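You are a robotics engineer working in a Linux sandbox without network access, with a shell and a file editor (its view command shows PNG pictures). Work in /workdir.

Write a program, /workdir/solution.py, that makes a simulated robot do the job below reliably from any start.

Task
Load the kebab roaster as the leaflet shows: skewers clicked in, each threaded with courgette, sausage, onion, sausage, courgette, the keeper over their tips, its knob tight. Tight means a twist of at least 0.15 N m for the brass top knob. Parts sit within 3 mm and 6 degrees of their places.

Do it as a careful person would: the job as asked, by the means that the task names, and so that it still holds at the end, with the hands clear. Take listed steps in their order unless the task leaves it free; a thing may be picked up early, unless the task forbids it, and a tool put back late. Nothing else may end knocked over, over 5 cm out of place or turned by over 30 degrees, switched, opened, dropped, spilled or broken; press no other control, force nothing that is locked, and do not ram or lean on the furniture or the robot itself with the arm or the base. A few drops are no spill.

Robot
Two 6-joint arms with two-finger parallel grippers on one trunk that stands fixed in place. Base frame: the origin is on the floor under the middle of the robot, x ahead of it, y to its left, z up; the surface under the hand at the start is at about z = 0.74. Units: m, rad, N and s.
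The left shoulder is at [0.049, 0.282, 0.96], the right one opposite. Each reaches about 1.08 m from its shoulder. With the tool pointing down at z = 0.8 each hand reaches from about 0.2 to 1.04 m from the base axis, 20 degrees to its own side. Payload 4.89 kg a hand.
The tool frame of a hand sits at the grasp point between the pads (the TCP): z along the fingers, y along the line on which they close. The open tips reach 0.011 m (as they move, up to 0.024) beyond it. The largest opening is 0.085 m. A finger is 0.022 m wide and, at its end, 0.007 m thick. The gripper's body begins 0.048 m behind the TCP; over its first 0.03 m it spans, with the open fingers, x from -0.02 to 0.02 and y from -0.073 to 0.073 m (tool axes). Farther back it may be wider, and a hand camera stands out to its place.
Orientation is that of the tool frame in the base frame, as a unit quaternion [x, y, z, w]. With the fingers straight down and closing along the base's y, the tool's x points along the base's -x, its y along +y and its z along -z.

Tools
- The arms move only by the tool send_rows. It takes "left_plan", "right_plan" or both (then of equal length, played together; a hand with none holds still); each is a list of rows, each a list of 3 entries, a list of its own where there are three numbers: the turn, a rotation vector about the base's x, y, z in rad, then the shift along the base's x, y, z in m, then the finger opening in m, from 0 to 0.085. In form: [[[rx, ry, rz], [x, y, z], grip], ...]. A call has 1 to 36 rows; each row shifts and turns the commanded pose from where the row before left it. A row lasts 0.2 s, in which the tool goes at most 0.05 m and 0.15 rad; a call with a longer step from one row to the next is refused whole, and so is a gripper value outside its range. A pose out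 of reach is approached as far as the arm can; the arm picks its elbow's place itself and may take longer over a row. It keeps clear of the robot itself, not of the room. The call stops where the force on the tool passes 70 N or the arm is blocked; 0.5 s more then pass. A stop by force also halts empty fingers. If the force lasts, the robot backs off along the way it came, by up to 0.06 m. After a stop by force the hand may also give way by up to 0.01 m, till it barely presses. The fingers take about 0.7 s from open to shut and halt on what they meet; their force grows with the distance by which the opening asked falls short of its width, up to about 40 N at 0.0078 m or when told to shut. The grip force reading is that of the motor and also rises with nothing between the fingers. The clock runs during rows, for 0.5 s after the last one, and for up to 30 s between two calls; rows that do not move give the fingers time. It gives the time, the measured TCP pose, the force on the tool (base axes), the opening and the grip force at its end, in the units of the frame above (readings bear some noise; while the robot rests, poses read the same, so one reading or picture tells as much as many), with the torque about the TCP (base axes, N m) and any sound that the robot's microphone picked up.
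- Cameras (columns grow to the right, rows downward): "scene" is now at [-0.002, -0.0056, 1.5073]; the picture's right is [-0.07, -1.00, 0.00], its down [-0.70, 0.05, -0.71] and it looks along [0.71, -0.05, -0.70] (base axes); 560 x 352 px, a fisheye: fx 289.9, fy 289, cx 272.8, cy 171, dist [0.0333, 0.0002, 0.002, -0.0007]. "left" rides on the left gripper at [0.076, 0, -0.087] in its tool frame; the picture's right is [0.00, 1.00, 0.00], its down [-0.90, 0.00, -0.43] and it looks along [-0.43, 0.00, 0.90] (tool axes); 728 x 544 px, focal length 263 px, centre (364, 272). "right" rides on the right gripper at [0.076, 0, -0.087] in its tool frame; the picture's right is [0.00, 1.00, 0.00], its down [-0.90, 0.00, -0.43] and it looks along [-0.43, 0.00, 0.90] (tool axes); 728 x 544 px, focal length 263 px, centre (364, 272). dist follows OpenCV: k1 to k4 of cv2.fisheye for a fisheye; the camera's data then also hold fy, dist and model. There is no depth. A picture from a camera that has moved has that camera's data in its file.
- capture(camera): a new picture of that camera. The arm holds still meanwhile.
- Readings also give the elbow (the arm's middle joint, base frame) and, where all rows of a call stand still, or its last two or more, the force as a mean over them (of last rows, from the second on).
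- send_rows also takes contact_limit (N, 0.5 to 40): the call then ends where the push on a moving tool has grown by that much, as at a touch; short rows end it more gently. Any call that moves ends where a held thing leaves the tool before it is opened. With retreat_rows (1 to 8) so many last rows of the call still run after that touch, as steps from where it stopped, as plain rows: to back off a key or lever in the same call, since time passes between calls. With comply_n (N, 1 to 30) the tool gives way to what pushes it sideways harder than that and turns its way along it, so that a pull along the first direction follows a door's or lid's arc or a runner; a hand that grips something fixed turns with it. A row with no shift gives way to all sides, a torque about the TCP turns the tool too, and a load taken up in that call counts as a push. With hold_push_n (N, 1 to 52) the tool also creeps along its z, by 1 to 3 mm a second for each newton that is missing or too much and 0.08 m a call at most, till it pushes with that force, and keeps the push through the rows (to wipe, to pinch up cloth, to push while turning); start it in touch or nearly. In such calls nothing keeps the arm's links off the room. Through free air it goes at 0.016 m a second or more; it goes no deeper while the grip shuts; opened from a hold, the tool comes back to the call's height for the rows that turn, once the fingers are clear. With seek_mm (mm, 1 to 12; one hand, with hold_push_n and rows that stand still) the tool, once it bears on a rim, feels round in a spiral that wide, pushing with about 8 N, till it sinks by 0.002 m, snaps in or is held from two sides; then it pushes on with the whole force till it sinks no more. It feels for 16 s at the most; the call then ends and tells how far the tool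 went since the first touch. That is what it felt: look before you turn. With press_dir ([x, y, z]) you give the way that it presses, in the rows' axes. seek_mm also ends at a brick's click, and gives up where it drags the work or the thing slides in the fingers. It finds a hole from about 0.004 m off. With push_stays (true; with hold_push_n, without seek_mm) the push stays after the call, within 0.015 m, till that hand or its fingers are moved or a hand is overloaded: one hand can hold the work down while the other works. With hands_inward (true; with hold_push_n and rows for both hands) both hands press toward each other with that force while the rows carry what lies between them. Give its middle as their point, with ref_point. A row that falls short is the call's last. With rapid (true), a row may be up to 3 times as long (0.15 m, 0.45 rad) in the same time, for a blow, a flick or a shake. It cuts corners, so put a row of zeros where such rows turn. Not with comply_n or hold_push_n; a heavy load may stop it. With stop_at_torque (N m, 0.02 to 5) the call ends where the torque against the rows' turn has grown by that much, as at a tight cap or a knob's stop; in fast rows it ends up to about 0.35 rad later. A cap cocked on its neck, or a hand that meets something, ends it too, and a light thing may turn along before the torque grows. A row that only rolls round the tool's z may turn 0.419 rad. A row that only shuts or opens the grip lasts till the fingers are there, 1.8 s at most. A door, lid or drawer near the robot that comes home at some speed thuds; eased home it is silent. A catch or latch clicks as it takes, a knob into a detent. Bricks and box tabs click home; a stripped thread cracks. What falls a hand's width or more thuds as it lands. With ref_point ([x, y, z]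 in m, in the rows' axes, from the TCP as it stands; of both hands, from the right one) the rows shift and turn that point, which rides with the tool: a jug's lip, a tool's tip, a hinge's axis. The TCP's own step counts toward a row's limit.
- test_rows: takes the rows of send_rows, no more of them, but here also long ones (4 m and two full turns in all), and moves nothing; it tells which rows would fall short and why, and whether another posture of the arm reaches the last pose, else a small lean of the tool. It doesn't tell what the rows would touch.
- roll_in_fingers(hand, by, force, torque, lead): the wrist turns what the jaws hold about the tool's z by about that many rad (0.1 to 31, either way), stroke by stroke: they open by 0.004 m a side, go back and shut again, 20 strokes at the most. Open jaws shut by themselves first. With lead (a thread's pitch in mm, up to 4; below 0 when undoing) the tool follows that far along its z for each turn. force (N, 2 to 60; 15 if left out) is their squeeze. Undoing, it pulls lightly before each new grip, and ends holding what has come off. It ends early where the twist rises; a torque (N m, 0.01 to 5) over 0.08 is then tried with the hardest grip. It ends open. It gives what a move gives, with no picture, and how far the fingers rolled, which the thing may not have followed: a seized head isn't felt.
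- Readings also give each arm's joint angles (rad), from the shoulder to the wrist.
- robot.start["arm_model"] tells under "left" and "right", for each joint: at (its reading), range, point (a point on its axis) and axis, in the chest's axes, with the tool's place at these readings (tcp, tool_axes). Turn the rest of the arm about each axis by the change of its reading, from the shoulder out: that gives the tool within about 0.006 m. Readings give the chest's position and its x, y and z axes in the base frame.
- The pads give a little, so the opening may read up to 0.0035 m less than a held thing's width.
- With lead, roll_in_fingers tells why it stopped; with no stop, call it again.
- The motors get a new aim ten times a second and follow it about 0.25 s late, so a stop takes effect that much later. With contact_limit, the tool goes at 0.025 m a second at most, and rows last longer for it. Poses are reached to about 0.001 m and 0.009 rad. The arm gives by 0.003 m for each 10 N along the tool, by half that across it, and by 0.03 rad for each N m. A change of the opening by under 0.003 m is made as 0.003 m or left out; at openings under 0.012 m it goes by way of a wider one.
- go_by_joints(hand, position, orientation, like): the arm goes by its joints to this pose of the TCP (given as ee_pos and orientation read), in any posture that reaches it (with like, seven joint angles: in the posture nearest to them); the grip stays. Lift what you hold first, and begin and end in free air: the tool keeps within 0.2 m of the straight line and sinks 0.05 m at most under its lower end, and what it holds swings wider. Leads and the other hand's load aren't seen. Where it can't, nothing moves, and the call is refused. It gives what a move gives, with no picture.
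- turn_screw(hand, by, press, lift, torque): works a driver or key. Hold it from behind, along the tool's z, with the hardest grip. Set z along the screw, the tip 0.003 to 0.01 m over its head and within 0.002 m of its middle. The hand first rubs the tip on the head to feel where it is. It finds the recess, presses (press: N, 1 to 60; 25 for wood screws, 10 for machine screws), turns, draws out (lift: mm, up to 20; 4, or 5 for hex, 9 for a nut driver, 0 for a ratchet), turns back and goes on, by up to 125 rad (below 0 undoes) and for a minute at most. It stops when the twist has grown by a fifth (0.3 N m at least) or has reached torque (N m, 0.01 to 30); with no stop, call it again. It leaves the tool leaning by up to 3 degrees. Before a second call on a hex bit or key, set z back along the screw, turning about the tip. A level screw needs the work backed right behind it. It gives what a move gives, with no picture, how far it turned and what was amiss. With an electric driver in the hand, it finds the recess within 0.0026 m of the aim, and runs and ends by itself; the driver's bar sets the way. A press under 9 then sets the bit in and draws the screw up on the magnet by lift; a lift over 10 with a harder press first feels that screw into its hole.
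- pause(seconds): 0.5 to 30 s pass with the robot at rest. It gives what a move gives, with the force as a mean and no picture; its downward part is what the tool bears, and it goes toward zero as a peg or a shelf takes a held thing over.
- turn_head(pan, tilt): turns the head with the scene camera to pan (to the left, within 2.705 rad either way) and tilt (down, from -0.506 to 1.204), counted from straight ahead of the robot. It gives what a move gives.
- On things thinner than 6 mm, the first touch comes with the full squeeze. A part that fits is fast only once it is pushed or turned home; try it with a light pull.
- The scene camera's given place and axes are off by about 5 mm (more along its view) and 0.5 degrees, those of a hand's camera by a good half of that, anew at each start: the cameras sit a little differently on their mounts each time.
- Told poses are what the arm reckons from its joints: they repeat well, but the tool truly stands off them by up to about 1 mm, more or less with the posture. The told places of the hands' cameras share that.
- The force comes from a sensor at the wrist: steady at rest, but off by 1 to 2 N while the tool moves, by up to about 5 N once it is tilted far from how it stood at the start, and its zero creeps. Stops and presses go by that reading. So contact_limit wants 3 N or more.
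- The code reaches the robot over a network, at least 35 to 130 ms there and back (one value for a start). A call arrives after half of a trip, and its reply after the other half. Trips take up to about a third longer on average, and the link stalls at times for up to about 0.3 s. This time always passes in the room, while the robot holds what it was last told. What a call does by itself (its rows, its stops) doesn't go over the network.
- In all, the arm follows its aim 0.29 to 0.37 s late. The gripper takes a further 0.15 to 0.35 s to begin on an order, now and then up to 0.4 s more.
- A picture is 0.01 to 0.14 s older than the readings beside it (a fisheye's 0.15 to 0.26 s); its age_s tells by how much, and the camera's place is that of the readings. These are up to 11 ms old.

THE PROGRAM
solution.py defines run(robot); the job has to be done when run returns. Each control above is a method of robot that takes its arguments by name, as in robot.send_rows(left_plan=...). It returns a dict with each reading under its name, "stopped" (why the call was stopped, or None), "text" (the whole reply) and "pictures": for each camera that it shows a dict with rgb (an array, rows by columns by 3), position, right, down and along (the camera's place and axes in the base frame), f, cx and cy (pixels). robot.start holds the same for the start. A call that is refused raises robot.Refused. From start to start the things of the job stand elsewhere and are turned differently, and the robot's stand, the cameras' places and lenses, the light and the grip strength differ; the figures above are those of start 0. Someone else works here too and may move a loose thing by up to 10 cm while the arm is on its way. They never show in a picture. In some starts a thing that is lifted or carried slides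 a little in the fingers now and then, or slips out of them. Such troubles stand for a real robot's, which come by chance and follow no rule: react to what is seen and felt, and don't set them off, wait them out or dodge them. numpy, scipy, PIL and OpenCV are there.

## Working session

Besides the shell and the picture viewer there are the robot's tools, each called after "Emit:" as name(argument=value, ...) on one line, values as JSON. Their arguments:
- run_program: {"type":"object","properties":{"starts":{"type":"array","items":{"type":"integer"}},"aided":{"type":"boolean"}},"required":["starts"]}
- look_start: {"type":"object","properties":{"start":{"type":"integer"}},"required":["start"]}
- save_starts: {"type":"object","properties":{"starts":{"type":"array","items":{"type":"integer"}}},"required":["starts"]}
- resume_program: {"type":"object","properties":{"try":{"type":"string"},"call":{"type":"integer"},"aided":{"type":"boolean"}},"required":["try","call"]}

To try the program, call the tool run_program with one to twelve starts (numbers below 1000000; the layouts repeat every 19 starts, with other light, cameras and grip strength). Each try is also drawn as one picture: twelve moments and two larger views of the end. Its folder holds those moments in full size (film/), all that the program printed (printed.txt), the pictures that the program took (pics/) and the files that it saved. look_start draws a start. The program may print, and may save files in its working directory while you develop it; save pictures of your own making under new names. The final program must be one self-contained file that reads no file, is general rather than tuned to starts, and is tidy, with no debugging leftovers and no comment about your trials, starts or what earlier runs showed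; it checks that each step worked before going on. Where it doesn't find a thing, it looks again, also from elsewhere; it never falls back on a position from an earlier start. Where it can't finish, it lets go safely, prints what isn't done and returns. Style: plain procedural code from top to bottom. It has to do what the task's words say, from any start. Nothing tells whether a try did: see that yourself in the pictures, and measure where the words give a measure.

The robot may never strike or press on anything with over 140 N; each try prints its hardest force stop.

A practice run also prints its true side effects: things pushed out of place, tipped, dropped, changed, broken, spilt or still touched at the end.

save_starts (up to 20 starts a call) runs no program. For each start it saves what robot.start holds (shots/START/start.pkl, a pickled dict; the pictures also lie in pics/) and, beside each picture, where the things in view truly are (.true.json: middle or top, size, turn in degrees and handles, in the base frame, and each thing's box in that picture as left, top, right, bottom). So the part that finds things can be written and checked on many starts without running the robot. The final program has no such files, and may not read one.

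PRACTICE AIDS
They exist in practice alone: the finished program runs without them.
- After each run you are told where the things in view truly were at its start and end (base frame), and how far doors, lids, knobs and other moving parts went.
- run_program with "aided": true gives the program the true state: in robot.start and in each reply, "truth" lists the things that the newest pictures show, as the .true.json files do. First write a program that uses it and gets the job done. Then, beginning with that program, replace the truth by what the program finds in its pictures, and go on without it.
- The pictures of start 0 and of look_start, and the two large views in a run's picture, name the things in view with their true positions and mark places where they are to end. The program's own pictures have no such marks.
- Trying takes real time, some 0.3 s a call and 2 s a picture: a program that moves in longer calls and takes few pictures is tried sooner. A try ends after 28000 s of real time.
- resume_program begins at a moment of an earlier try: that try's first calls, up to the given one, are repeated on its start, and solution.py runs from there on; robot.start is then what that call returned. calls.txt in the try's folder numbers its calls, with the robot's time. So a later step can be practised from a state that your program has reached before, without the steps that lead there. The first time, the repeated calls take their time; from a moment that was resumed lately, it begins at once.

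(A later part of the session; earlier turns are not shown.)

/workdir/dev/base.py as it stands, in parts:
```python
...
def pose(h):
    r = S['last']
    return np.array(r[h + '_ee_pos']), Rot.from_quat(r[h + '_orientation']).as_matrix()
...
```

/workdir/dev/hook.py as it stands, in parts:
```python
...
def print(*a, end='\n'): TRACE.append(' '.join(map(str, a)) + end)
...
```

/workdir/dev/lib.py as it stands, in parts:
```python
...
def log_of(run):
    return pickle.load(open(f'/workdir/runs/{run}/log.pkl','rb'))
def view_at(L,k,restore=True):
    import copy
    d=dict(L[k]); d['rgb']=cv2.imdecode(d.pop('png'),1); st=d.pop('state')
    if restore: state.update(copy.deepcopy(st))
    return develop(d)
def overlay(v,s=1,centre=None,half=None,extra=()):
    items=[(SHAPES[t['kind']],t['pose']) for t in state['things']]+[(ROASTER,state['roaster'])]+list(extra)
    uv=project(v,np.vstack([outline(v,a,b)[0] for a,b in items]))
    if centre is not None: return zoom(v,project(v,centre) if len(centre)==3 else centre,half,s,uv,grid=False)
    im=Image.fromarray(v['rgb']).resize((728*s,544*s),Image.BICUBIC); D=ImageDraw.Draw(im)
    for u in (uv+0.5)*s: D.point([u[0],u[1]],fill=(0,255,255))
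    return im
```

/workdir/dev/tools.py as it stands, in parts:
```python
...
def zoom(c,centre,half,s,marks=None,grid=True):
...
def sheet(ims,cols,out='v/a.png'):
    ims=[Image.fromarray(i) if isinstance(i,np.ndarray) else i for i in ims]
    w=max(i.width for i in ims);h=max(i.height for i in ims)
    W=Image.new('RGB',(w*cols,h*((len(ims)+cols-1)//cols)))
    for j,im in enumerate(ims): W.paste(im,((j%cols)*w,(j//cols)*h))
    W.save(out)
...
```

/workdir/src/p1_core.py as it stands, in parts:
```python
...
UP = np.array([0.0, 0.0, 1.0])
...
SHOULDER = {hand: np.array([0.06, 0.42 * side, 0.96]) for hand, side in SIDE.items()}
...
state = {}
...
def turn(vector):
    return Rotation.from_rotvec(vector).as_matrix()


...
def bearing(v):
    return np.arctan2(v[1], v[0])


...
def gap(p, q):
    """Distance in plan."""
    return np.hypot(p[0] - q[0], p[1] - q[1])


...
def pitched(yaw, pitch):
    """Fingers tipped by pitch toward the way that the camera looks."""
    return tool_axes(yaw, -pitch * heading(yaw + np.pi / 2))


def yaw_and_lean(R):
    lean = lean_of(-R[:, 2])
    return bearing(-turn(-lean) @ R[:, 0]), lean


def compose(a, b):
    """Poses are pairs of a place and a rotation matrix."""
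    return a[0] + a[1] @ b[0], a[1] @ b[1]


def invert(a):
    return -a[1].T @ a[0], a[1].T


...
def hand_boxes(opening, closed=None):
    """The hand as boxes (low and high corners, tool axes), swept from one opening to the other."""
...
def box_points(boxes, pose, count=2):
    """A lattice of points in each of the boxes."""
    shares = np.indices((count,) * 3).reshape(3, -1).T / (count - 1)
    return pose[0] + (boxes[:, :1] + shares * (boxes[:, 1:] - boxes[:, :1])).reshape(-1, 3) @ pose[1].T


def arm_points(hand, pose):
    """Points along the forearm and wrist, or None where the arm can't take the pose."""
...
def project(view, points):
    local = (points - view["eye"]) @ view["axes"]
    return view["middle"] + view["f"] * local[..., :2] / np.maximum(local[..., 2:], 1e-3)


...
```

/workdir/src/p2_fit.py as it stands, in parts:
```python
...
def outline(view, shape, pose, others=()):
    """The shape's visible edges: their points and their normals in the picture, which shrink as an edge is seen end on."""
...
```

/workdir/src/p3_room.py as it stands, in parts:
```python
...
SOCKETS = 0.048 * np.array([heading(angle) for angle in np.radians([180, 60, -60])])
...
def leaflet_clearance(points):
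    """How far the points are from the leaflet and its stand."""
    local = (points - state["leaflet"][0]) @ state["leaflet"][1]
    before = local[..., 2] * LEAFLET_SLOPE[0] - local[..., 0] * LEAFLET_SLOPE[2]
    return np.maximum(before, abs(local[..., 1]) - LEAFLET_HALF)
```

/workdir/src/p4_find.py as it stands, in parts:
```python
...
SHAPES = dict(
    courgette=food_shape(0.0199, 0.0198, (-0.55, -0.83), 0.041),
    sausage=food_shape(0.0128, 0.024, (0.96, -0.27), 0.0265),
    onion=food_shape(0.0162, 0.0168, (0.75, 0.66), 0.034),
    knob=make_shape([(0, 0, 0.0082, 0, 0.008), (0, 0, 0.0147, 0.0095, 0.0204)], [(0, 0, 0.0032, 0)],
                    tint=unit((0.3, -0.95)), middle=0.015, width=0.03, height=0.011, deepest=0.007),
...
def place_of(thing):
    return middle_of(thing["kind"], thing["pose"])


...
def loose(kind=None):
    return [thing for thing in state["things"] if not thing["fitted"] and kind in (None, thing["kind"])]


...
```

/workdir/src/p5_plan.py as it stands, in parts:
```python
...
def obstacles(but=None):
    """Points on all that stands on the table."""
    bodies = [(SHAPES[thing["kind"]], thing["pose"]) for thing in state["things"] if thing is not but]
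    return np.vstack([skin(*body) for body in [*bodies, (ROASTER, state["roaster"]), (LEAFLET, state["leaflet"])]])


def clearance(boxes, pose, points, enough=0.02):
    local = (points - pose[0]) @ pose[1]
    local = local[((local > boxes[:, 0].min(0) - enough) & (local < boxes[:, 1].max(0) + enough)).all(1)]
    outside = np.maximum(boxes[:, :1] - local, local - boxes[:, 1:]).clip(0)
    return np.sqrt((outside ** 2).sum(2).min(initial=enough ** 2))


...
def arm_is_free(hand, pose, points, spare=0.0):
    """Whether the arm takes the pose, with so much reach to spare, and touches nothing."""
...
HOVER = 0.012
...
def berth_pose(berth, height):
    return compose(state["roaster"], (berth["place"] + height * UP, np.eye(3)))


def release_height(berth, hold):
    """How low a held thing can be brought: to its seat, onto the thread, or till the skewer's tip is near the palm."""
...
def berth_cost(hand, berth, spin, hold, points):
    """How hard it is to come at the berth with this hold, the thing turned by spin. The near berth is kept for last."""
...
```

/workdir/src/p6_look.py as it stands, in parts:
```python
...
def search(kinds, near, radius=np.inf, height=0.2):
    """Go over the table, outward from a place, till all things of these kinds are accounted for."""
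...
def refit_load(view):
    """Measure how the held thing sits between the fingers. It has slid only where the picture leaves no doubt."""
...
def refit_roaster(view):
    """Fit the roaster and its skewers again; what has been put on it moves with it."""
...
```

```bash
cd /workdir && cat > dev/tr.py <<'E'
"""tr.py RUN [from to]: anomalies of a trace, or the lines between two calls"""
import sys,re
lines=[l.rstrip() for l in open(f'/workdir/runs/{sys.argv[1]}/trace.txt') if l.strip()]
def short(l):
    l=re.sub(r"stopped in row (\d+) \(\w+ hand\): ",r"row \1: ",l); l=l.replace("the force on the tool changed by as much as was asked","CONTACT")
    l=re.sub(r"; the commanded pose[^\[]*"," ",l); return re.sub(r' +',' ',l)[:230]
if len(sys.argv)>2:
    c=0
    for l in lines:
        m=re.match(r'\s*\[\s*(\d+)',l); c=int(m[1]) if m else c
        if int(sys.argv[2])<=c<=int(sys.argv[3]): print(short(l))
else:
    for l in lines:
        if re.search(r'CARRY|lowered|held open| pick |roaster \[|snap|missing \{\}$' ,l) and 'found [(' not in l: continue
        m=re.search(r'load edge (\S+) slid \[(.*?)\] turned \[(.*?)\]',l)
        if m:
            s=max(abs(float(x)) for x in m[2].split()); t=[abs(float(x)) for x in m[3].split()]
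            if float(m[1])>0.33 and s<1.5 and max(t[:2])<4: continue
        m=re.search(r'in place \w+ True (\S+)',l)
        if m and float(m[1])>0.3: continue
        m=re.search(r'refit .* True edge (\S+) moved \[(.*?)\]',l)
        if m and float(m[1])>0.33 and max(abs(float(x)) for x in m[2].split())<3.5: continue
        print(short(l))
E
python3 dev/tr.py 020_start23
```

```text
 [ 54] send_rows {'contact_limit': 5} row 1: CONTACT [] z 0.8612 F [0.0, 0.0, -0.2]
 [ 77] send_rows {'contact_limit': 5} row 1: CONTACT [] z 0.8607 F [-0.6, 0.6, 1.3]
 [ 97] send_rows {'contact_limit': 5} row 1: CONTACT [] z 0.8594 F [0.0, 0.4, -0.3]
[110 199s v30] inspected courgette [0.956 0.2762 0.7582] tilt 24
[179 340s v45] inspected sausage [ 0.7318 -0.5157 0.7558] tilt 30
[197 375s v49] in place sausage True 0.26
Trying again: the sausage sits badly in the hand.
[209 402s v52] RECOVER
[209 402s v52] set down
[222 426s v56] inspected sausage [0.6611 0.0329 0.7637] tilt 0
Trying again: the sausage sits badly in the hand.
[240 468s v62] RECOVER
[240 468s v62] set down
[254 497s v66] inspected sausage [0.6616 0.1133 0.7635] tilt 0
[282 570s v74] refit sausage [ 0.809 -0.229 0.764] False edge 0.00 moved [0. 0. 0.]
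Trying again: the sausage is not where it was.
[282 570s v74] RECOVER
[289 583s v77] refit sausage [ 0.809 -0.229 0.764] False edge 0.01 moved [0. 0. 0.]
[289 583s v77] lost sausage [ 0.8085 -0.2287 0.7641]
[289 583s v77] found [('sausage', [0.74, -0.275, 0.764], 0)] missing {}
 [362] send_rows {'contact_limit': 4} row 9: CONTACT [] z 0.9271 F [-2.1, 1.1, 0.8]
Trying again: the sausage sits badly in the hand.
[401 795s v101] RECOVER
[401 795s v101] set down
[413 818s v105] inspected sausage [0.66 0.004 0.7637] tilt 0
Trying again: the sausage sits badly in the hand.
[429 856s v111] RECOVER
[429 856s v111] set down
[441 879s v115] inspected sausage [0.6591 0.0037 0.7636] tilt 0
Trying again: the sausage sits badly in the hand.
[458 916s v121] RECOVER
[458 916s v121] set down
[471 940s v125] inspected sausage [0.6592 0.0037 0.7635] tilt 0
Trying again: the sausage sits badly in the hand.
[487 976s v131] RECOVER
[487 976s v131] set down
^^^^^^^^^^^^^^^^^^^^^^^
 File "solution.py", line 1009, in travel
 if lifted[0][2] > start[0][2] + 0.002 and not move(hand, lifted, step=0.025):
 ~~~~^^^^^^^^^^^^^^^^^^^^^^^^^^
 File "solution.py", line 223, in move
 return send(hand, poses[1:], **options)
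 File "solution.py", line 212, in send
 if not take_reply(hand, state["robot"].send_rows(**{hand + "_plan": steps[first:first + 36]}, **options)):
 ~~~~~~~~~~~~~~~~~~~~~~~~^^^^^^^^^^^^^^^^^^^^^^^^^^^^^^^^^^^^^^^^^^^^^^^^^^^^^^^^
 File "solution.py", line 1450, in call
 if state.get('reply') and state['reply']['time_s'] > T_MAX or LAST.get('mishaps', 0) > MISHAPS: raise SystemError('dev limit')
 ^^^^^^^^^^^^^^^^^^^^^^^^^^^^^^
SystemError: dev limit
[488 976s v131] END cpu 174
```

```bash
cd /workdir && python3 dev/tr.py 020_start23 197 275; echo; python3 dev/tr.py 020_start23 383 430
```

```text
[197 375s v49] in place sausage True 0.26
[197 375s v49] CARRY sausage 2 cpu 49
[197 375s v49] pick right (0.7805 -0.4883 0.7789 yaw -0 lean 0) tilt 0 play 0.02
[206 396s v51] held open 0.0252 grip 10.6 F [-0.2 0.2 0.3]
[209 402s v52] load edge 0.44 slid [-0.4 -0. 0.8] turned [-0.1 0.7 0. ] | roaster 0.76 [-0.3 0.2]
Trying again: the sausage sits badly in the hand.
[209 402s v52] RECOVER
[209 402s v52] set down
[212 408s v53] load edge 0.54 slid [-0.5 -0. 0.5] turned [ 0.3 -0.3 -0. ]
[222 426s v56] inspected sausage [0.6611 0.0329 0.7637] tilt 0
[229 439s v59] found [] missing {}
[229 439s v59] CARRY sausage 2 cpu 59
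[229 439s v59] pick right (0.8108 -0.3721 0.7789 yaw -0 lean 0) tilt 0 play 0.02
[237 462s v61] held open 0.0247 grip 8.2 F [ 0. 0.1 -0.1]
[240 468s v62] load edge 0.45 slid [-0.2 -0.1 0.6] turned [ 0.1 0.5 -0. ] | roaster 0.74 [ 0.1 -0. ]
Trying again: the sausage sits badly in the hand.
[240 468s v62] RECOVER
[240 468s v62] set down
[243 474s v63] load edge 0.53 slid [-0.6 0.1 0.5] turned [-0.1 -0.3 -0. ]
[254 497s v66] inspected sausage [0.6616 0.1133 0.7635] tilt 0
[261 510s v69] found [] missing {}
[261 510s v69] CARRY sausage 2 cpu 73
[261 510s v69] pick right (0.6607 0.0332 0.7782 yaw -0 lean 0) tilt 0 play 0.02
[269 540s v71] held open 0.0247 grip 8.2 F [0.3 0. 0. ]
[272 544s v72] load edge 0.49 slid [-0.3 0. 0.7] turned [-0. -0. 0.] | roaster 0.88 [-0.4 -0.4]
[275 552s v72] lowered (0.8531 -0.0288 0.8593 yaw 30 lean 0) foot 0.0807 F [0.1 0.3 0.1]

[386 766s v97] lowered (0.8539 -0.1119 0.8678 yaw -29 lean 0) foot 0.0884 F [ 0.1 -0.1 1.1]
[390 770s v98] in place sausage True 0.68
[390 770s v98] CARRY sausage 2 cpu 131
[390 770s v98] pick right (0.6615 0.1136 0.7780 yaw -0 lean 0) tilt 0 play 0.02
[398 789s v100] held open 0.0252 grip 9.5 F [-0.2 -0.5 3.2]
[401 795s v101] load edge 0.46 slid [ 0. -0.1 0.4] turned [-0.1 0.5 0. ] | roaster 0.76 [ 0.2 -0.4]
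Trying again: the sausage sits badly in the hand.
[401 795s v101] RECOVER
[401 795s v101] set down
[403 800s v102] load edge 0.54 slid [-0.4 0.1 0.4] turned [-0. 0.2 -0. ]
[413 818s v105] inspected sausage [0.66 0.004 0.7637] tilt 0
[420 831s v108] found [] missing {}
[420 831s v108] CARRY sausage 2 cpu 142
[420 831s v108] pick right (0.6594 0.0041 0.7782 yaw 15 lean 0) tilt 0 play 0.02
[426 850s v110] held open 0.0252 grip 11.7 F [-0.1 0.2 0.3]
[429 856s v111] load edge 0.43 slid [-0. -0.2 0.2] turned [-0. 0.5 0. ] | roaster 0.76 [-0.2 0. ]
Trying again: the sausage sits badly in the hand.
[429 856s v111] RECOVER
[429 856s v111] set down
```

```bash
cd /workdir && for s in 20 27 33; do echo == $s; python3 dev/tr.py 020_start$s; done
```

```text
== 20
[ 43 100s v16] refit skewer [0.665 0.131 0.852] True edge 0.36 moved [-4.4 -0.1 -0. ]
[ 46 105s v17] refit skewer [0.668 0.131 0.852] True edge 0.55 moved [ 3.5 -0.2 -0. ]
 [ 77] send_rows {'contact_limit': 5} row 1: CONTACT [] z 0.8597 F [-0.7, -0.2, 0.1]
 [ 97] send_rows {'contact_limit': 5} row 1: CONTACT [] z 0.8607 F [-0.3, -0.2, 0.1]
[110 218s v30] inspected courgette [0.8032 0.3078 0.758 ] tilt 28
[116 231s v33] inspected courgette [0.4653 0.3734 0.7569] tilt 26
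[316 613s v75] refit sausage [ 0.778 -0.309 0.764] False edge 0.06 moved [0. 0. 0.]
Trying again: the sausage is not between the fingers.
[316 613s v75] RECOVER
[323 626s v78] refit sausage [ 0.778 -0.309 0.764] False edge 0.06 moved [0. 0. 0.]
[323 626s v78] lost sausage [ 0.778 -0.3086 0.7641]
[323 626s v78] found [('sausage', [0.734, -0.253, 0.763], 0)] missing {}
[443 844s v105] inspected knob [ 0.4518 -0.2492 0.7541] tilt 90
 [446] send_rows {} None [] REACH z 0.8198 F [-1.4, 0.2, 0.2]
Trying again: the hand was stopped on its way.
[446 872s v105] RECOVER
[461 916s v110] set down
[474 941s v114] inspected knob [ 0.5082 -0.0064 0.7657] tilt 0
 [490] send_rows {'hold_push_n': 8, 'seek_mm': 5, 'press_dir': [0, 0, -1]} row 2: it sank and bears again, or is held from two sides [] z 0.9435 F [0.3, 1.1, -0.1]
 [495] roll_in_fingers {'rolled': 17.977} None [] z 0.9389 F [-0.9, -0.3, -0.4]
 [496] roll_in_fingers {'rolled': 15.708} None [] z 0.9362 F [-0.4, -0.3, -0.1]
 [497] roll_in_fingers {'rolled': 4.014} the twist at the wrist rose to the torque asked for [] z 0.9372 F [-1.0, -0.7, 0.0]
 [498] roll_in_fingers {'rolled': 0.0} the twist at the wrist rose to the torque asked for [] z 0.9373 F [-0.6, 0.0, -0.6]
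The roaster is loaded and its knob is tight.
[503 1169s v118] END cpu 157
== 27
[ 43 98s v16] refit skewer [0.716 0.231 0.852] True edge 0.32 moved [-4.1 -0. 0. ]
[ 47 104s v17] refit skewer [0.72 0.23 0.852] True edge 0.53 moved [ 4.4 -0.2 -0. ]
 [ 55] send_rows {'contact_limit': 5} row 1: CONTACT [] z 0.8607 F [0.1, -1.0, 0.4]
 [101] send_rows {'contact_limit': 5} row 1: CONTACT [] z 0.8605 F [0.8, -0.8, 0.0]
[111 220s v28] refit courgette [0.587 0.309 0.761] False edge -0.01 moved [0. 0. 0.]
Trying again: the courgette is not where it was.
[111 220s v28] RECOVER
[118 234s v31] refit courgette [0.587 0.309 0.761] False edge 0.04 moved [0. 0. 0.]
[118 234s v31] lost courgette [0.5865 0.3094 0.7615]
[118 234s v31] found [('courgette', [0.662, 0.317, 0.761], 0)] missing {}
[182 356s v46] inspected sausage [0.8755 0.0225 0.7525] tilt 90
[190 376s v49] inspected sausage [ 0.5516 -0.3786 0.752 ] tilt 88
[228 453s v57] in place sausage True 0.30
[335 682s v79] set down
[348 708s v83] inspected sausage [ 0.557 -0.0033 0.7631] tilt 0
[377 775s v89] set down
[390 803s v93] inspected sausage [ 0.5571 -0.0084 0.7645] tilt 90
[397 845s v95] set down
[410 870s v99] inspected sausage [ 0.56 -0.0051 0.7632] tilt 0
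[514 1052s v122] inspected knob [ 0.514 -0.2805 0.7562] tilt 0
 [527] send_rows {'contact_limit': 4} row 8: CONTACT [] z 0.9543 F [0.4, 0.0, -0.9]
 [528] send_rows {'hold_push_n': 8, 'seek_mm': 5, 'press_dir': [0, 0, -1]} row 2: it sank and bears again, or is held from two sides [] z 0.9488 F [0.4, -0.4, 0.0]
 [535] roll_in_fingers {'rolled': 17.802} None [] z 0.9420 F [-0.3, -0.5, -1.7]
 [536] roll_in_fingers {'rolled': 15.708} None [] z 0.9394 F [-0.7, 0.2, -0.9]
 [537] roll_in_fingers {'rolled': 4.381} the twist at the wrist rose to the torque asked for [] z 0.9397 F [0.0, -0.9, -0.9]
 [538] roll_in_fingers {'rolled': 0.0} the twist at the wrist rose to the torque asked for [] z 0.9397 F [-0.6, -0.4, -1.1]
The roaster is loaded and its knob is tight.
[543 1282s v126] END cpu 235
== 33
 [ 56] send_rows {'contact_limit': 5} row 1: CONTACT [] z 0.8603 F [-0.3, -0.6, 0.0]
 [ 78] send_rows {'contact_limit': 5} row 1: CONTACT [] z 0.8599 F [-0.4, 0.4, -0.7]
 [102] send_rows {'contact_limit': 5} row 1: CONTACT [] z 0.8605 F [0.6, 0.2, 0.6]
[116 232s v30] inspected courgette [0.5655 0.2932 0.7578] tilt 25
[122 244s v33] inspected courgette [0.5664 0.4787 0.7576] tilt 27
 [171] send_rows {'contact_limit': 4} row 7: CONTACT [] z 0.9237 F [-0.3, -0.2, 0.6]
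 [178] send_rows {'contact_limit': 4} row 7: CONTACT [] z 0.9240 F [-0.4, 0.0, 0.3]
 [184] send_rows {'contact_limit': 4} row 8: CONTACT [] z 0.9246 F [0.0, -0.5, -0.7]
 [189] send_rows {'contact_limit': 4} row 8: CONTACT [] z 0.9238 F [-0.5, 0.2, 0.2]
 [195] send_rows {'contact_limit': 4} row 8: CONTACT [] z 0.9237 F [-0.3, 0.2, -0.9]
Trying again: the courgette would not go in.
[196 367s v48] RECOVER
[196 367s v48] set down
[209 389s v52] inspected courgette [0.6116 0.0524 0.7602] tilt 0
[241 456s v62] inspected sausage [ 0.5484 -0.1973 0.7518] tilt 89
[262 501s v66] in place sausage True 0.28
[306 600s v75] refit onion [ 0.632 -0.021 0.76 ] False edge -0.00 moved [0. 0. 0.]
Trying again: the onion is not where it was.
[306 600s v75] RECOVER
[313 612s v78] refit onion [ 0.632 -0.021 0.76 ] False edge 0.01 moved [0. 0. 0.]
[313 612s v78] lost onion [ 0.6318 -0.0206 0.7598]
[313 612s v78] found [('onion', [0.675, -0.112, 0.76], 0)] missing {}
[362 701s v89] load edge 0.58 slid [-2.8 -0. 3.1] turned [ 0. -1.9 0. ] | roaster 0.82 [0.3 0.4]
 [369] send_rows {'contact_limit': 4} row 10: CONTACT [] z 0.9282 F [1.3, 0.4, 1.1]
 [374] send_rows {'contact_limit': 4} row 11: CONTACT [] z 0.9279 F [1.3, 1.2, -0.5]
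[405 767s v97] in place sausage True 0.30
[425 808s v101] in place sausage True 0.26
[434 852s v103] set down
[447 876s v107] inspected sausage [ 0.6123 -0.0356 0.7631] tilt 0
 [536] send_rows {'contact_limit': 5} row 4: CONTACT [] z 0.9297 F [-0.9, -0.1, -0.6]
[557 1062s v132] inspected knob [ 0.9508 -0.1869 0.7447] tilt 179
[566 1085s v134] set down
[579 1109s v138] inspected knob [ 0.6191 -0.004 0.7665] tilt 62
[588 1156s v140] set down
[591 1161s v141] load edge 0.56 slid [0.1 0. 1.4] turned [ -0. -11.5 -0. ]
[601 1179s v144] inspected knob [0.6126 0.0033 0.7661] tilt 0
 [617] send_rows {'hold_push_n': 8, 'seek_mm': 5, 'press_dir': [0, 0, -1]} row 2: it sank and bears again, or is held from two sides [] z 0.9428 F [0.6, 0.2, 0.4]
 [624] roll_in_fingers {'rolled': 18.675} None [] z 0.9400 F [-0.5, 0.5, -0.8]
 [625] roll_in_fingers {'rolled': 15.708} None [] z 0.9382 F [-1.0, 0.6, -1.0]
 [626] roll_in_fingers {'rolled': 3.526} the twist at the wrist rose to the torque asked for [] z 0.9378 F [-0.3, 0.1, -0.9]
 [627] roll_in_fingers {'rolled': 0.0} the twist at the wrist rose to the torque asked for [] z 0.9377 F [-0.4, 0.3, -1.1]
The roaster is loaded and its knob is tight.
[632 1402s v148] END cpu 273
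```

```bash
cd /workdir && cat > dev/t35.py <<'E'
exec(open('/workdir/dev/lib.py').read())
L,S=log_of('020_start23')
for k in (52,62,101,111):
    v=view_at(L,k); hand=state['hand']; thing=state['load']; h0=state['hold']
    pts=obstacles(thing)
    for stage in (0,1):
        if stage: refit_load(v); refit_roaster(v)
        p,R=compose(invert(state['roaster']),compose(v['tool'],state['hold']))
        place=SOCKETS[np.linalg.norm(SOCKETS[:,:2]-p[:2],axis=1).argmin()]
        seat=0.0274+0.0198 if k<100 else 0.0274+0.0198+0.024+0.0168
        berth=dict(kind='sausage',place=place,entry=0.1485,caught=0.13,seat=seat)
        spin=(np.zeros(3),turn(round(bearing(R[:,0])/np.radians(15))*np.radians(15)*UP))
        hold=state['hold']; width=0.0265
        beside = pts[np.linalg.norm((pts - berth_pose(berth, 0)[0])[:, :2], axis=1) > 0.022]
        poses = [compose(compose(berth_pose(berth, height), spin), invert(hold)) for height in (release_height(berth, hold), berth["entry"] + HOVER)]
        boxes=hand_boxes(width+0.01,width)
        print(k,stage,place.round(3),poses[0][0],np.degrees(yaw_and_lean(poses[0][1])[0]).round(),[ (round(clearance(boxes,q,beside),4),round(leaflet_clearance(box_points(boxes,q)).min(),4),[bool(arm_is_free(hand,q,beside,s)) for s in (0,0.003,0.006,0.012,0.035)]) for q in poses], berth_cost(hand,berth,spin,hold,pts))
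E
python3 dev/t35.py; python3 dev/tr.py 020_start33 160 232;  python3 dev/tr.py 020_start20 437 480
```

```text
52 0 [0.024 0.042 0.   ] [ 0.8536 -0.0292  0.8594] -105.0 [(np.float64(0.0193), np.float64(0.1418), [True, True, True, True, False]), (np.float64(0.02), np.float64(0.1807), [True, True, True, False, False])] 3.280061872034724
52 1 [0.024 0.042 0.   ] [ 0.8534 -0.0286  0.8594] -105.0 [(np.float64(0.02), np.float64(0.1417), [True, True, True, True, False]), (np.float64(0.02), np.float64(0.1809), [True, True, False, False, False])] inf
62 0 [0.024 0.042 0.   ] [ 0.8533 -0.0289  0.8594] -105.0 [(np.float64(0.0194), np.float64(0.1421), [True, True, True, True, False]), (np.float64(0.02), np.float64(0.181), [True, True, True, False, False])] 3.275812751221972
62 1 [0.024 0.042 0.   ] [ 0.8536 -0.0287  0.8594] -105.0 [(np.float64(0.02), np.float64(0.1418), [True, True, True, True, False]), (np.float64(0.02), np.float64(0.181), [True, True, False, False, False])] inf
101 0 [0.024 0.042 0.   ] [ 0.8535 -0.0283  0.8666] -105.0 [(np.float64(0.0198), np.float64(0.1454), [True, True, True, True, False]), (np.float64(0.02), np.float64(0.1808), [True, True, True, False, False])] 3.2553328783383395
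101 1 [0.024 0.042 0.   ] [ 0.854  -0.0287  0.867 ] -105.0 [(np.float64(0.0199), np.float64(0.145), [True, True, True, True, False]), (np.float64(0.02), np.float64(0.1803), [True, True, False, False, False])] inf
111 0 [0.024 0.042 0.   ] [ 0.8537 -0.0291  0.8676] -105.0 [(np.float64(0.0196), np.float64(0.1458), [True, True, True, True, False]), (np.float64(0.02), np.float64(0.1811), [True, True, True, False, False])] 3.2668237500061768
111 1 [0.024 0.042 0.   ] [ 0.8538 -0.029   0.8678] -105.0 [(np.float64(0.02), np.float64(0.1455), [True, True, True, True, False]), (np.float64(0.02), np.float64(0.1809), [True, True, False, False, False])] inf
[165 332s v43] held open 0.0403 grip 11.3 F [-3.5 3.6 4.9]
[168 338s v44] load edge 0.61 slid [ 1.1 -0.2 0.6] turned [-0.2 1. 0. ] | roaster 0.74 [-0.3 0.5]
 [171] send_rows {'contact_limit': 4} row 7: CONTACT [] z 0.9237 F [-0.3, -0.2, 0.6]
[173 343s v45] load edge 0.59 slid [ 0.2 -0. -0.3] turned [-0. 0.1 -0. ] | roaster 0.73 [0. 0.1]
 [178] send_rows {'contact_limit': 4} row 7: CONTACT [] z 0.9240 F [-0.4, 0.0, 0.3]
[180 350s v46] load edge 0.64 slid [-0.2 0.1 0.1] turned [-0.4 -0.2 0. ] | roaster 0.72 [0.2 0. ]
 [184] send_rows {'contact_limit': 4} row 8: CONTACT [] z 0.9246 F [0.0, -0.5, -0.7]
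[186 356s v47] load edge 0.60 slid [ 0.1 -0.2 -0. ] turned [ 0. -0.1 -0. ] | roaster 0.75 [-0.1 -0. ]
 [189] send_rows {'contact_limit': 4} row 8: CONTACT [] z 0.9238 F [-0.5, 0.2, 0.2]
[191 361s v48] load edge 0.58 slid [ 0.2 0. -0.2] turned [-0.1 0.1 0. ] | roaster 0.75 [0. 0.1]
 [195] send_rows {'contact_limit': 4} row 8: CONTACT [] z 0.9237 F [-0.3, 0.2, -0.9]
Trying again: the courgette would not go in.
[196 367s v48] RECOVER
[196 367s v48] set down
[199 371s v49] load edge 0.70 slid [-0.7 0. 0.7] turned [ 0.1 -0.6 0. ]
[209 389s v52] inspected courgette [0.6116 0.0524 0.7602] tilt 0
[216 402s v55] refit sausage [ 0.811 -0.114 0.764] True edge 0.67 moved [ 2. -0.9 -0. ]
[216 402s v55] found [] missing {}
[216 402s v55] CARRY courgette 1 cpu 74
[216 402s v55] pick left (0.7266 0.4374 0.7766 yaw -0 lean 0) tilt 0 play 0.02
[223 422s v57] held open 0.0400 grip 8.6 F [0.4 0.5 0.4]
[226 428s v58] load edge 0.58 slid [ 0. 0.1 -0.5] turned [ 0.3 -0.7 0. ] | roaster 0.70 [ 0.1 -0.1]
[229 435s v58] lowered (0.7329 0.0786 0.8596 yaw 1 lean 1) foot 0.0840 F [-0.1 0.2 -0.8]
[443 844s v105] inspected knob [ 0.4518 -0.2492 0.7541] tilt 90
[443 844s v105] pick left (0.4390 -0.2485 0.7670 yaw -3 lean 45) tilt 90 play 0.02
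 [446] send_rows {} None [] REACH z 0.8198 F [-1.4, 0.2, 0.2]
Trying again: the hand was stopped on its way.
[446 872s v105] RECOVER
[454 891s v108] found [] missing {}
[454 891s v108] CARRY knob 1 cpu 138
[454 891s v108] pick right (0.4446 -0.2433 0.7744 yaw 0 lean 34) tilt 91 play 0.02
[461 916s v110] held open 0.0300 grip 31.1 F [-1.6 -0.2 -0.2]
[461 916s v110] set down
[464 923s v111] load edge 0.61 slid [-0.1 0. -0. ] turned [ 0. -0. 0.1]
[474 941s v114] inspected knob [ 0.5082 -0.0064 0.7657] tilt 0
[474 941s v114] CARRY knob 1 cpu 155
[474 941s v114] pick right (0.5083 -0.0064 0.7820 yaw -0 lean 0) tilt 0 play 0.02
```

```bash
cd /workdir && cat > dev/t36.py <<'E'
exec(open('/workdir/dev/lib.py').read())
L,S=log_of('020_start33')
ims=[]
for k in (42,43,44,45,48,49):
    v=view_at(L,k)
    if state['load']:
        refit_load(v); t=state['load']; print(k,state['hold'][0],state['hold'][1][:,2], compose(invert(state['roaster']),t['pose'])[0])
    else: t=min(loose('courgette'),key=lambda t:gap(place_of(t),v['tool'][0]))
    ims.append(zoom(v,project(v,place_of(t)),60,4,project(v,np.vstack([outline(v,SHAPES['courgette'],t['pose'])[0]]+[outline(v,SHAPES['skewer'],s['pose'],[(SHAPES['courgette'],t['pose'])])[0] for s in state['things'] if s['kind']=='skewer'])),grid=False))
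sheet(ims,3)
E
python3 dev/t36.py; python3 dev/tr.py 020_start33 155 166
```

```text
44 [ 0.0007 -0.0001  0.0222] [-0.0152 -0.003  -0.9998] [-0.0491 -0.0021  0.1595]
45 [ 0.0009 -0.0002  0.0219] [-0.0165 -0.003  -0.9996] [-0.0483  0.0004  0.1607]
48 [ 0.0009 -0.0001  0.0219] [-0.0142 -0.0106 -0.9997] [-0.0486  0.0012  0.1603]
49 [ 0.0001 -0.      0.0226] [-0.0028 -0.0091 -0.9997] [-0.1709 -0.0258  0.0332]
[158 312s v41] in place courgette True 0.42
[158 312s v41] CARRY courgette 1 cpu 62
[158 312s v41] pick left (0.5605 0.4788 0.7693 yaw -0 lean 27) tilt 27 play 0.02
[165 332s v43] held open 0.0403 grip 11.3 F [-3.5 3.6 4.9]
```

View /workdir/v/a.png

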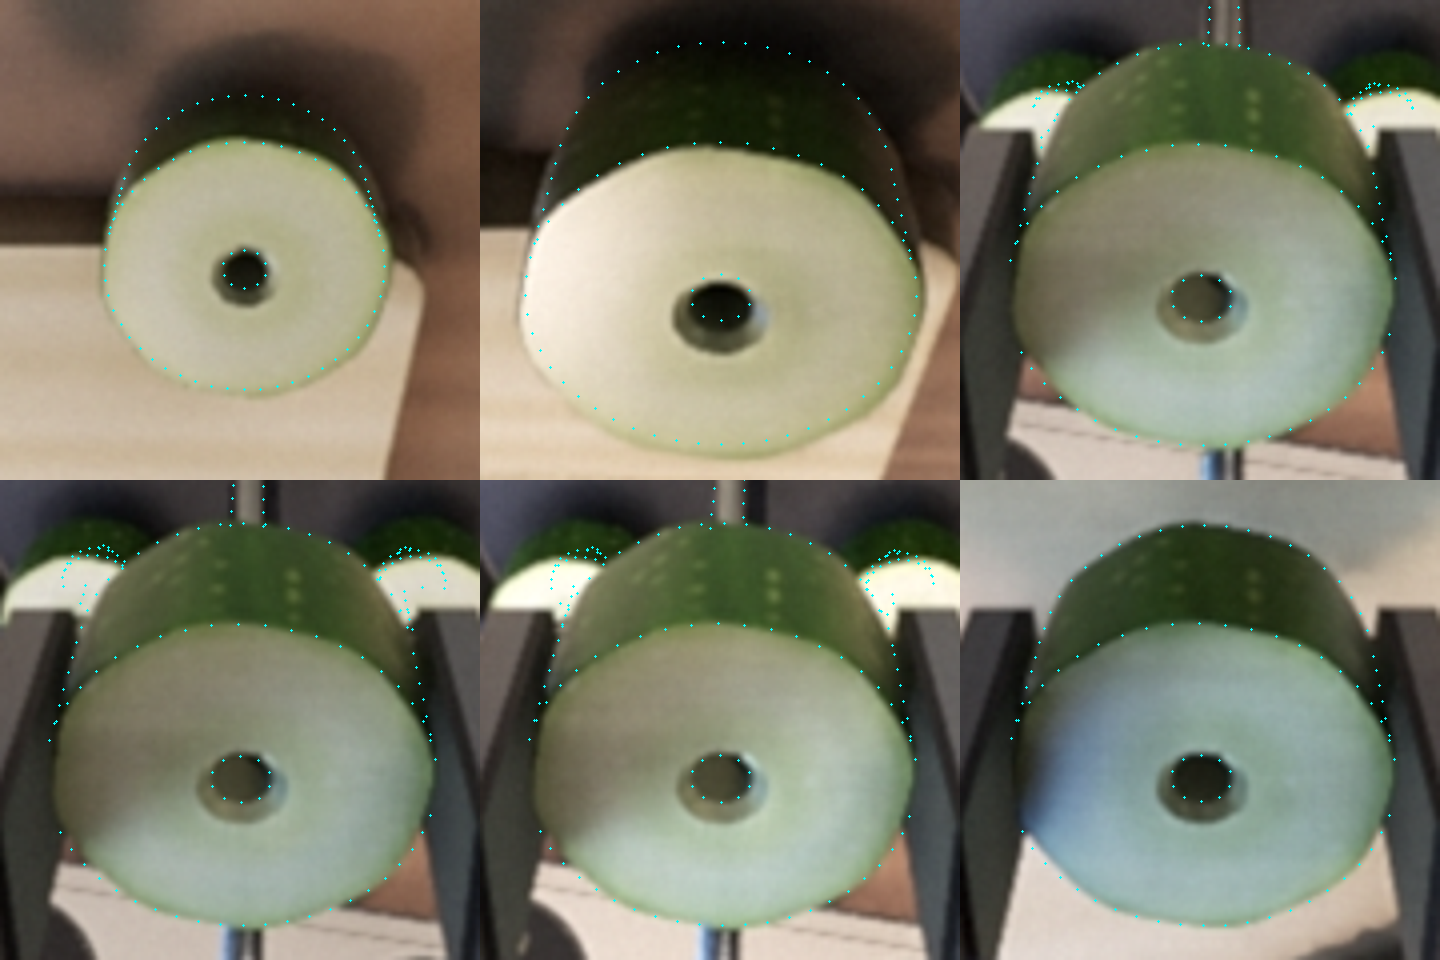

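```bash
cd /workdir && cat > dev/t37.py <<'E'
exec(open('/workdir/dev/lib.py').read())
L,S=log_of('020_start33')
for k in (40,41,44,45,46,47,48,49,50,53,58,59):
    d=L[k]; st=d['state']
    print(k,d['tag'][:22],d['hand'],d['tool'][0],np.degrees(yaw_and_lean(d['tool'][1])[0]).round(1),np.degrees(yaw_and_lean(d['tool'][1])[1]).round(1),'hold',st['hold'][0],'roaster',st['roaster'][0], [t['pose'][0] for t in st['things'] if t['kind']=='courgette' and gap(t['pose'][0],(0.61,0.05))<0.02])
ims=[]
for k in (58,59,41):
    v=view_at(L,k); ims.append(overlay(v,3,state['roaster'][0]+0.1*UP-[0.03,0,0],80))
sheet(ims,3)
E
python3 dev/t37.py
```

```text
40 line_up<lower_in<outer left [0.8061 0.036  0.9368] 105.5 [ 0.8 -0.   0. ] hold [-0.0004  0.      0.0248] roaster [0.7817 0.0794 0.7514] []
41 put_in<carry_one<outer left [0.8056 0.0374 0.9315] 105.5 [ 1.2 -0.   0. ] hold [ 0.     -0.      0.0246] roaster [0.7815 0.079  0.7514] []
44 line_up<lower_in<outer left [0.7329 0.0766 0.9331] 0.9 [-0.2 -0.7  0. ] hold [-0.0006  0.      0.0216] roaster [0.7815 0.079  0.7514] []
45 line_up<lower_in<outer left [0.7333 0.0797 0.9341] 0.9 [-0.1 -1.6  0. ] hold [ 0.0007 -0.0001  0.0222] roaster [0.7813 0.0795 0.7514] []
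46 line_up<lower_in<outer left [0.7335 0.0792 0.9337] 0.4 [-0.6 -1.9  0. ] hold [ 0.0009 -0.0002  0.0219] roaster [0.7813 0.0796 0.7514] []
47 line_up<lower_in<outer left [0.7342 0.0798 0.9343] 0.4 [-0.6 -1.4  0. ] hold [0.0007 0.     0.0221] roaster [0.7815 0.0796 0.7514] []
48 line_up<lower_in<outer left [0.7331 0.0809 0.9336] 0.4 [-1.1 -1.4  0. ] hold [ 0.0007 -0.0001  0.0221] roaster [0.7814 0.0796 0.7514] []
49 set_down<outer<recover left [0.6108 0.0528 0.8073] -14.6 [ 0.4  0.3 -0. ] hold [ 0.0009 -0.0001  0.0219] roaster [0.7814 0.0797 0.7514] []
50 view_from<look_round<i left [0.6101 0.0509 0.8522] -85.4 [ 0.2 -0.3  0. ] hold [ 0.0001 -0.      0.0226] roaster [0.7814 0.0797 0.7514] [array([0.6107, 0.0528, 0.7533])]
53 view_from<look_round<r left [0.7322 0.0764 0.9523] 86.1 [ 0.1  0.4 -0. ] hold [ 0.0001 -0.      0.0226] roaster [0.7814 0.0797 0.7514] [array([0.6116, 0.0524, 0.7503])]
58 line_up<lower_in<outer left [0.7321 0.0779 0.9382] 0.8 [ 0.5 -0.   0. ] hold [-0.0004 -0.      0.0246] roaster [0.7814 0.0797 0.7514] [array([0.6116, 0.0519, 0.7503])]
59 put_in<carry_one<outer left [0.733  0.0787 0.9313] 0.8 [ 0.4  0.8 -0. ] hold [-0.0005  0.      0.0242] roaster [0.7815 0.0795 0.7514] [array([0.6116, 0.0519, 0.7503])]
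```

View /workdir/v/a.png

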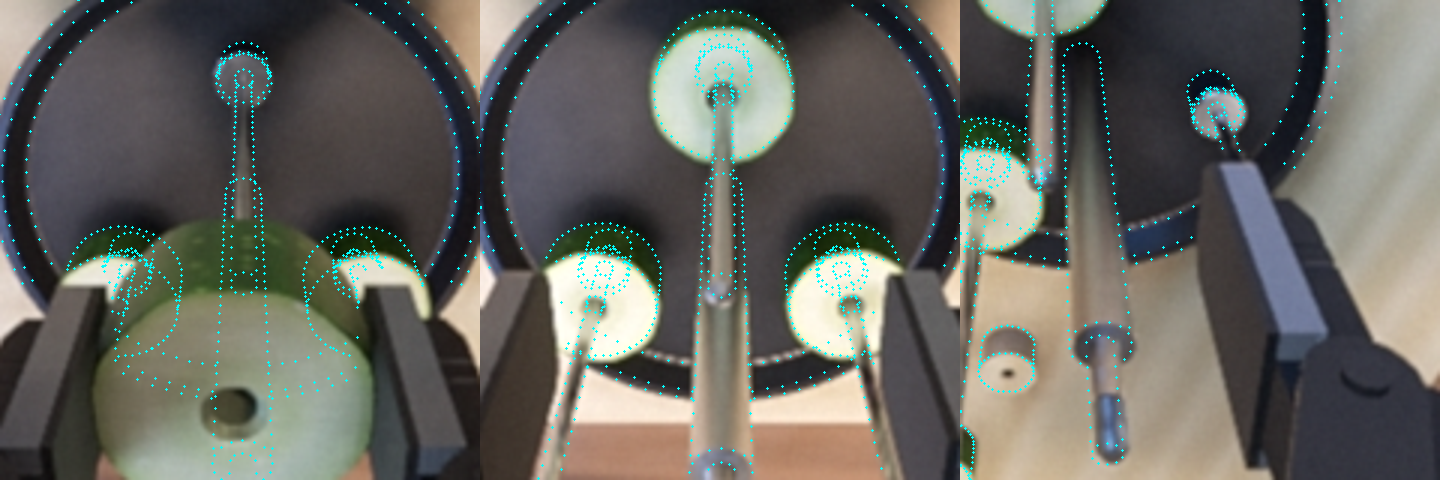

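```bash
cd /workdir && python3 dev/tr.py 020_start33 350 384; python3 - <<'E'
import re,glob,collections,numpy as np
D=collections.defaultdict(list)
for f in sorted(glob.glob('/workdir/runs/020*/trace.txt'))+['/workdir/runs/011_start0/trace.txt']:
    kind=None; op=None
    for l in open(f):
        m=re.search(r'CARRY (\w+)',l)
        if m: kind=m[1]
        m=re.search(r'pick \w+ .* tilt (\d+)',l)
        if m: tilt=int(m[1])
        m=re.search(r'held open (\S+) grip (\S+)',l)
        if m: op=float(m[1]),float(m[2])
        m=re.search(r'load edge (\S+) slid \[(.*?)\] turned \[(.*?)\]',l)
        if m and op:
            s=np.array(m[2].split(),float); t=np.array(m[3].split(),float)
            D[kind,tilt>5].append([op[0]*1000,op[1],float(m[1]),s@[-.53,0,.85],s@[.85,0,.53],s[1],t[0],t[1]]); op=None
np.set_printoptions(precision=2,suppress=True,linewidth=200)
print('open grip edge along perp y rx ry')
for k,v in sorted(D.items()):
    v=np.array(v); print(k,len(v),'\n  mean',v.mean(0),'\n  min ',v.min(0),'\n  max ',v.max(0))
E
```

```text
[359 696s v88] held open 0.0339 grip 13.9 F [0.8 0.3 2.2]
[362 701s v89] load edge 0.58 slid [-2.8 -0. 3.1] turned [ 0. -1.9 0. ] | roaster 0.82 [0.3 0.4]
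[366 704s v90] load edge 0.60 slid [ 0. 0. -0.1] turned [-0.1 -0.1 -0. ] | roaster 0.80 [0.1 0.1]
 [369] send_rows {'contact_limit': 4} row 10: CONTACT [] z 0.9282 F [1.3, 0.4, 1.1]
[371 710s v91] load edge 0.59 slid [ 0. -0. -0.] turned [-0. -0.1 -0. ] | roaster 0.79 [ 0.1 -0. ]
 [374] send_rows {'contact_limit': 4} row 11: CONTACT [] z 0.9279 F [1.3, 1.2, -0.5]
[376 716s v92] load edge 0.60 slid [-0. -0. -0.] turned [ 0.1 -0.1 0. ] | roaster 0.79 [-0.1 -0.2]
[381 725s v92] lowered (0.7337 0.0793 0.8593 yaw 1 lean 2) foot 0.0777 F [0.4 0.1 0.1]
open grip edge along perp y rx ry
('courgette', False) 22 
  mean [39.77 12.06  0.65 -0.54 -0.14  0.    0.02 -0.04] 
  min  [39.2   8.6   0.58 -1.17 -0.57 -0.2  -0.4  -0.8 ] 
  max  [40.1  15.3   0.71  0.33  0.27  0.1   0.6   1.1 ]
('courgette', True) 6 
  mean [39.87 11.52  0.65  0.66  0.17  0.05  0.15  0.28] 
  min  [39.3   7.9   0.6  -0.07 -0.36 -0.2  -0.6  -0.4 ] 
  max  [40.3  16.1   0.69  1.05  1.25  0.2   1.3   1.  ]
('keeper', False) 3 
  mean [21.73 33.5   0.62  0.38  0.08 -0.03 -0.1   0.07] 
  min  [21.2  30.5   0.56  0.31  0.04 -0.1  -0.5  -0.4 ] 
  max  [22.1  39.1   0.67  0.45  0.13  0.    0.1   0.6 ]
('knob', False) 3 
  mean [29.6  33.4   0.41  0.    0.    0.    0.    0.  ] 
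  min  [29.2  30.7   0.39 -0.05 -0.09 -0.   -0.   -0.  ] 
  max  [30.   38.6   0.44  0.05  0.09 -0.   -0.   -0.  ]
('knob', True) 3 
  mean [29.63 30.73  0.55  0.43  0.19  0.    0.   -3.83] 
  min  [ 29.3   30.5    0.47   0.05  -0.17   0.    -0.   -11.5 ] 
  max  [30.   31.1   0.61  1.14  0.83  0.   -0.    0.  ]
('onion', False) 14 
  mean [33.94 16.96  0.62  0.25  0.02  0.01  0.02  0.56] 
  min  [33.6  13.1   0.57 -0.69 -0.74 -0.1  -0.5  -1.9 ] 
  max  [34.3  23.5   0.68  4.12  0.41  0.1   0.3   1.7 ]
('onion', True) 1 
  mean [33.3  14.2   0.6  -0.31 -0.07  0.   -0.7   0.3 ] 
  min  [33.3  14.2   0.6  -0.31 -0.07 -0.   -0.7   0.3 ] 
  max  [33.3  14.2   0.6  -0.31 -0.07 -0.   -0.7   0.3 ]
('sausage', False) 32 
  mean [25.08 10.91  0.49  0.56  0.11 -0.01  0.03 -0.34] 
  min  [24.3   7.9   0.38 -0.19 -0.28 -0.3  -0.3  -2.2 ] 
  max  [25.5  14.    0.62  1.33  0.37  0.2   0.4   1.9 ]
('sausage', True) 7 
  mean [24.79 11.31  0.57  0.64  0.06 -0.04 -0.04 -0.13] 
  min  [24.3   7.7   0.49  0.38 -0.23 -0.2  -0.1  -1.8 ] 
  max  [25.2  14.    0.62  0.98  0.54  0.    0.1   1.1 ]
('skewer', False) 16 
  mean [ 4.82 31.96  0.49 -0.01  0.01 -0.04  0.01  0.01] 
  min  [ 4.7  27.2   0.43 -0.11 -0.09 -0.2  -0.1   0.  ] 
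  max  [ 4.9  36.8   0.52  0.05  0.17  0.2   0.1   0.1 ]
```

```bash
cd /workdir && cat > dev/t38.py <<'E'
exec(open('/workdir/dev/lib.py').read())
rows=[]
for f in sorted(glob.glob('runs/020*')):
    L,S=log_of(f[5:])
    for d in L:
        a=arm_points(d['hand'],d['tool'])
        if a is not None:
            other='left' if d['hand']=='right' else 'right'
            rows.append((np.hypot(a[:,0],a[:,1]).min(),np.linalg.norm((a-SHOULDER[other])[:,:2],axis=1).min(),f[-2:],d['id'],d['hand'],d['tool'][0]))
for r in sorted(rows,key=lambda r:r[0])[:4]+sorted(rows,key=lambda r:r[1])[:4]: print(r)
for z in (0.767,0.82,0.85):
  for x in (0.439,0.41):
    a=arm_points('left',(np.array([x,-0.2485,z]),pitched(0,0.785))); print(a[[0,5,7,8]].round(2).tolist(),np.hypot(a[:,0],a[:,1]).min(),np.linalg.norm((a-SHOULDER['right'])[:,:2],axis=1).min())
L,S=log_of('020_start20'); print(L[106]['tool'][0], L[106]['hand'])
E
python3 dev/t38.py
```

```text
(np.float64(0.2534336351521069), np.float64(0.26359671892709124), '20', 87, 'right', array([0.441 , 0.3735, 0.8157]))
(np.float64(0.2619488452609838), np.float64(0.2766569621339872), '20', 88, 'right', array([0.4583, 0.3732, 0.7695]))
(np.float64(0.3009435890849404), np.float64(0.6266020608958925), '20', 109, 'right', array([ 0.4233, -0.2321,  0.8179]))
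(np.float64(0.3191594794041676), np.float64(0.6448749381038166), '20', 110, 'right', array([ 0.4446, -0.2429,  0.7749]))
(np.float64(0.2534336351521069), np.float64(0.26359671892709124), '20', 87, 'right', array([0.441 , 0.3735, 0.8157]))
(np.float64(0.2619488452609838), np.float64(0.2766569621339872), '20', 88, 'right', array([0.4583, 0.3732, 0.7695]))
(np.float64(0.32749204873596344), np.float64(0.4913398088346112), '27', 80, 'right', array([ 0.5454, -0.0006,  0.8102]))
(np.float64(0.3281725759228517), np.float64(0.49174110139083116), '27', 96, 'right', array([ 0.5473, -0.0021,  0.8107]))
[[0.23, 0.11, 1.2], [0.34, -0.11, 0.9], [0.23, -0.17, 0.9], [0.27, -0.25, 0.94]] 0.2521966332661884 0.25354566401880474
[[0.21, 0.11, 1.21], [0.32, -0.11, 0.9], [0.2, -0.17, 0.9], [0.24, -0.25, 0.94]] 0.23900949628399198 0.23301347128407593
[[0.21, 0.13, 1.23], [0.34, -0.11, 0.95], [0.23, -0.17, 0.95], [0.27, -0.25, 0.99]] 0.25246756568058343 0.25354566401880474
[[0.2, 0.13, 1.24], [0.32, -0.11, 0.95], [0.2, -0.17, 0.95], [0.24, -0.25, 0.99]] 0.24014500979877193 0.23301347128407593
[[0.21, 0.14, 1.25], [0.34, -0.11, 0.98], [0.23, -0.17, 0.98], [0.27, -0.25, 1.02]] 0.25357667925078176 0.25354566401880474
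[[0.2, 0.14, 1.25], [0.32, -0.11, 0.98], [0.2, -0.17, 0.98], [0.24, -0.25, 1.02]] 0.23927640682873294 0.23301347128407593
[ 0.411  -0.2406  0.9513] right
```

```bash
cd /workdir && python3 dev/tr.py 020_start33 340 360; cat > dev/t39.py <<'E'
exec(open('/workdir/dev/lib.py').read())
L,S=log_of('020_start33')
ims=[]
for k in (80,81,87,88,89,90,91,92):
    v=view_at(L,k); print(k,L[k]['tag'][:20],v['hand'],v['tool'][0],state['bias'][v['hand']],state['hold'][0],state['load'] is not None)
    if state['load']: pose=compose(v['tool'],state['hold'])
    else: pose=min(loose('onion'),key=lambda t:gap(place_of(t),v['tool'][0]))['pose']
    ims.append(zoom(v,project(v,pose[0]),55,3,project(v,outline(v,SHAPES['onion'],pose)[0]),grid=False))
sheet(ims,4)
E
python3 dev/t39.py
```

```text
[341 664s v85] load edge 0.67 slid [ 0.5 0. -0.5] turned [-0.3 1.5 0. ] | roaster 0.76 [-0.5 0.2]
[345 672s v85] lowered (0.8057 0.0371 0.8584 yaw 105 lean 1) foot 0.0806 F [-0.8 -0.5 -1.3]
[349 676s v86] in place onion True 0.63
[349 676s v86] CARRY onion 1 cpu 132
[349 676s v86] pick right (0.7764 -0.2774 0.7782 yaw 0 lean 0) tilt 0 play 0.02
[359 696s v88] held open 0.0339 grip 13.9 F [0.8 0.3 2.2]
80 pick_up<outer<carry_ left [ 0.6735 -0.1113  0.7776] [-0.0003 -0.0016  0.001 ] [-0.     -0.0001  0.0265] False
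81 line_up<lower_in<out left [0.8046 0.1199 0.9392] [-0.0003 -0.0013  0.0009] [-0.0001 -0.      0.0263] True
87 pick_up<outer<carry_ right [ 0.7785 -0.2752  0.8299] [0.0007 0.0008 0.0004] [0.0005 0.0001 0.0264] False
88 pick_up<outer<carry_ right [ 0.7765 -0.2775  0.779 ] [0.0005 0.0006 0.0002] [0.0005 0.0001 0.0264] False
89 line_up<lower_in<out right [0.7353 0.0813 0.9401] [0.0004 0.0007 0.0004] [ 0.0003 -0.      0.0271] True
90 line_up<lower_in<out right [0.7324 0.0794 0.9423] [0.0005 0.0008 0.0005] [-0.0028 -0.      0.0302] True
91 line_up<lower_in<out right [0.7324 0.0796 0.9421] [0.0005 0.0005 0.0007] [-0.0028  0.      0.0301] True
92 line_up<lower_in<out right [0.7319 0.0782 0.942 ] [0.0005 0.0006 0.0007] [-0.0028  0.      0.0301] True
```

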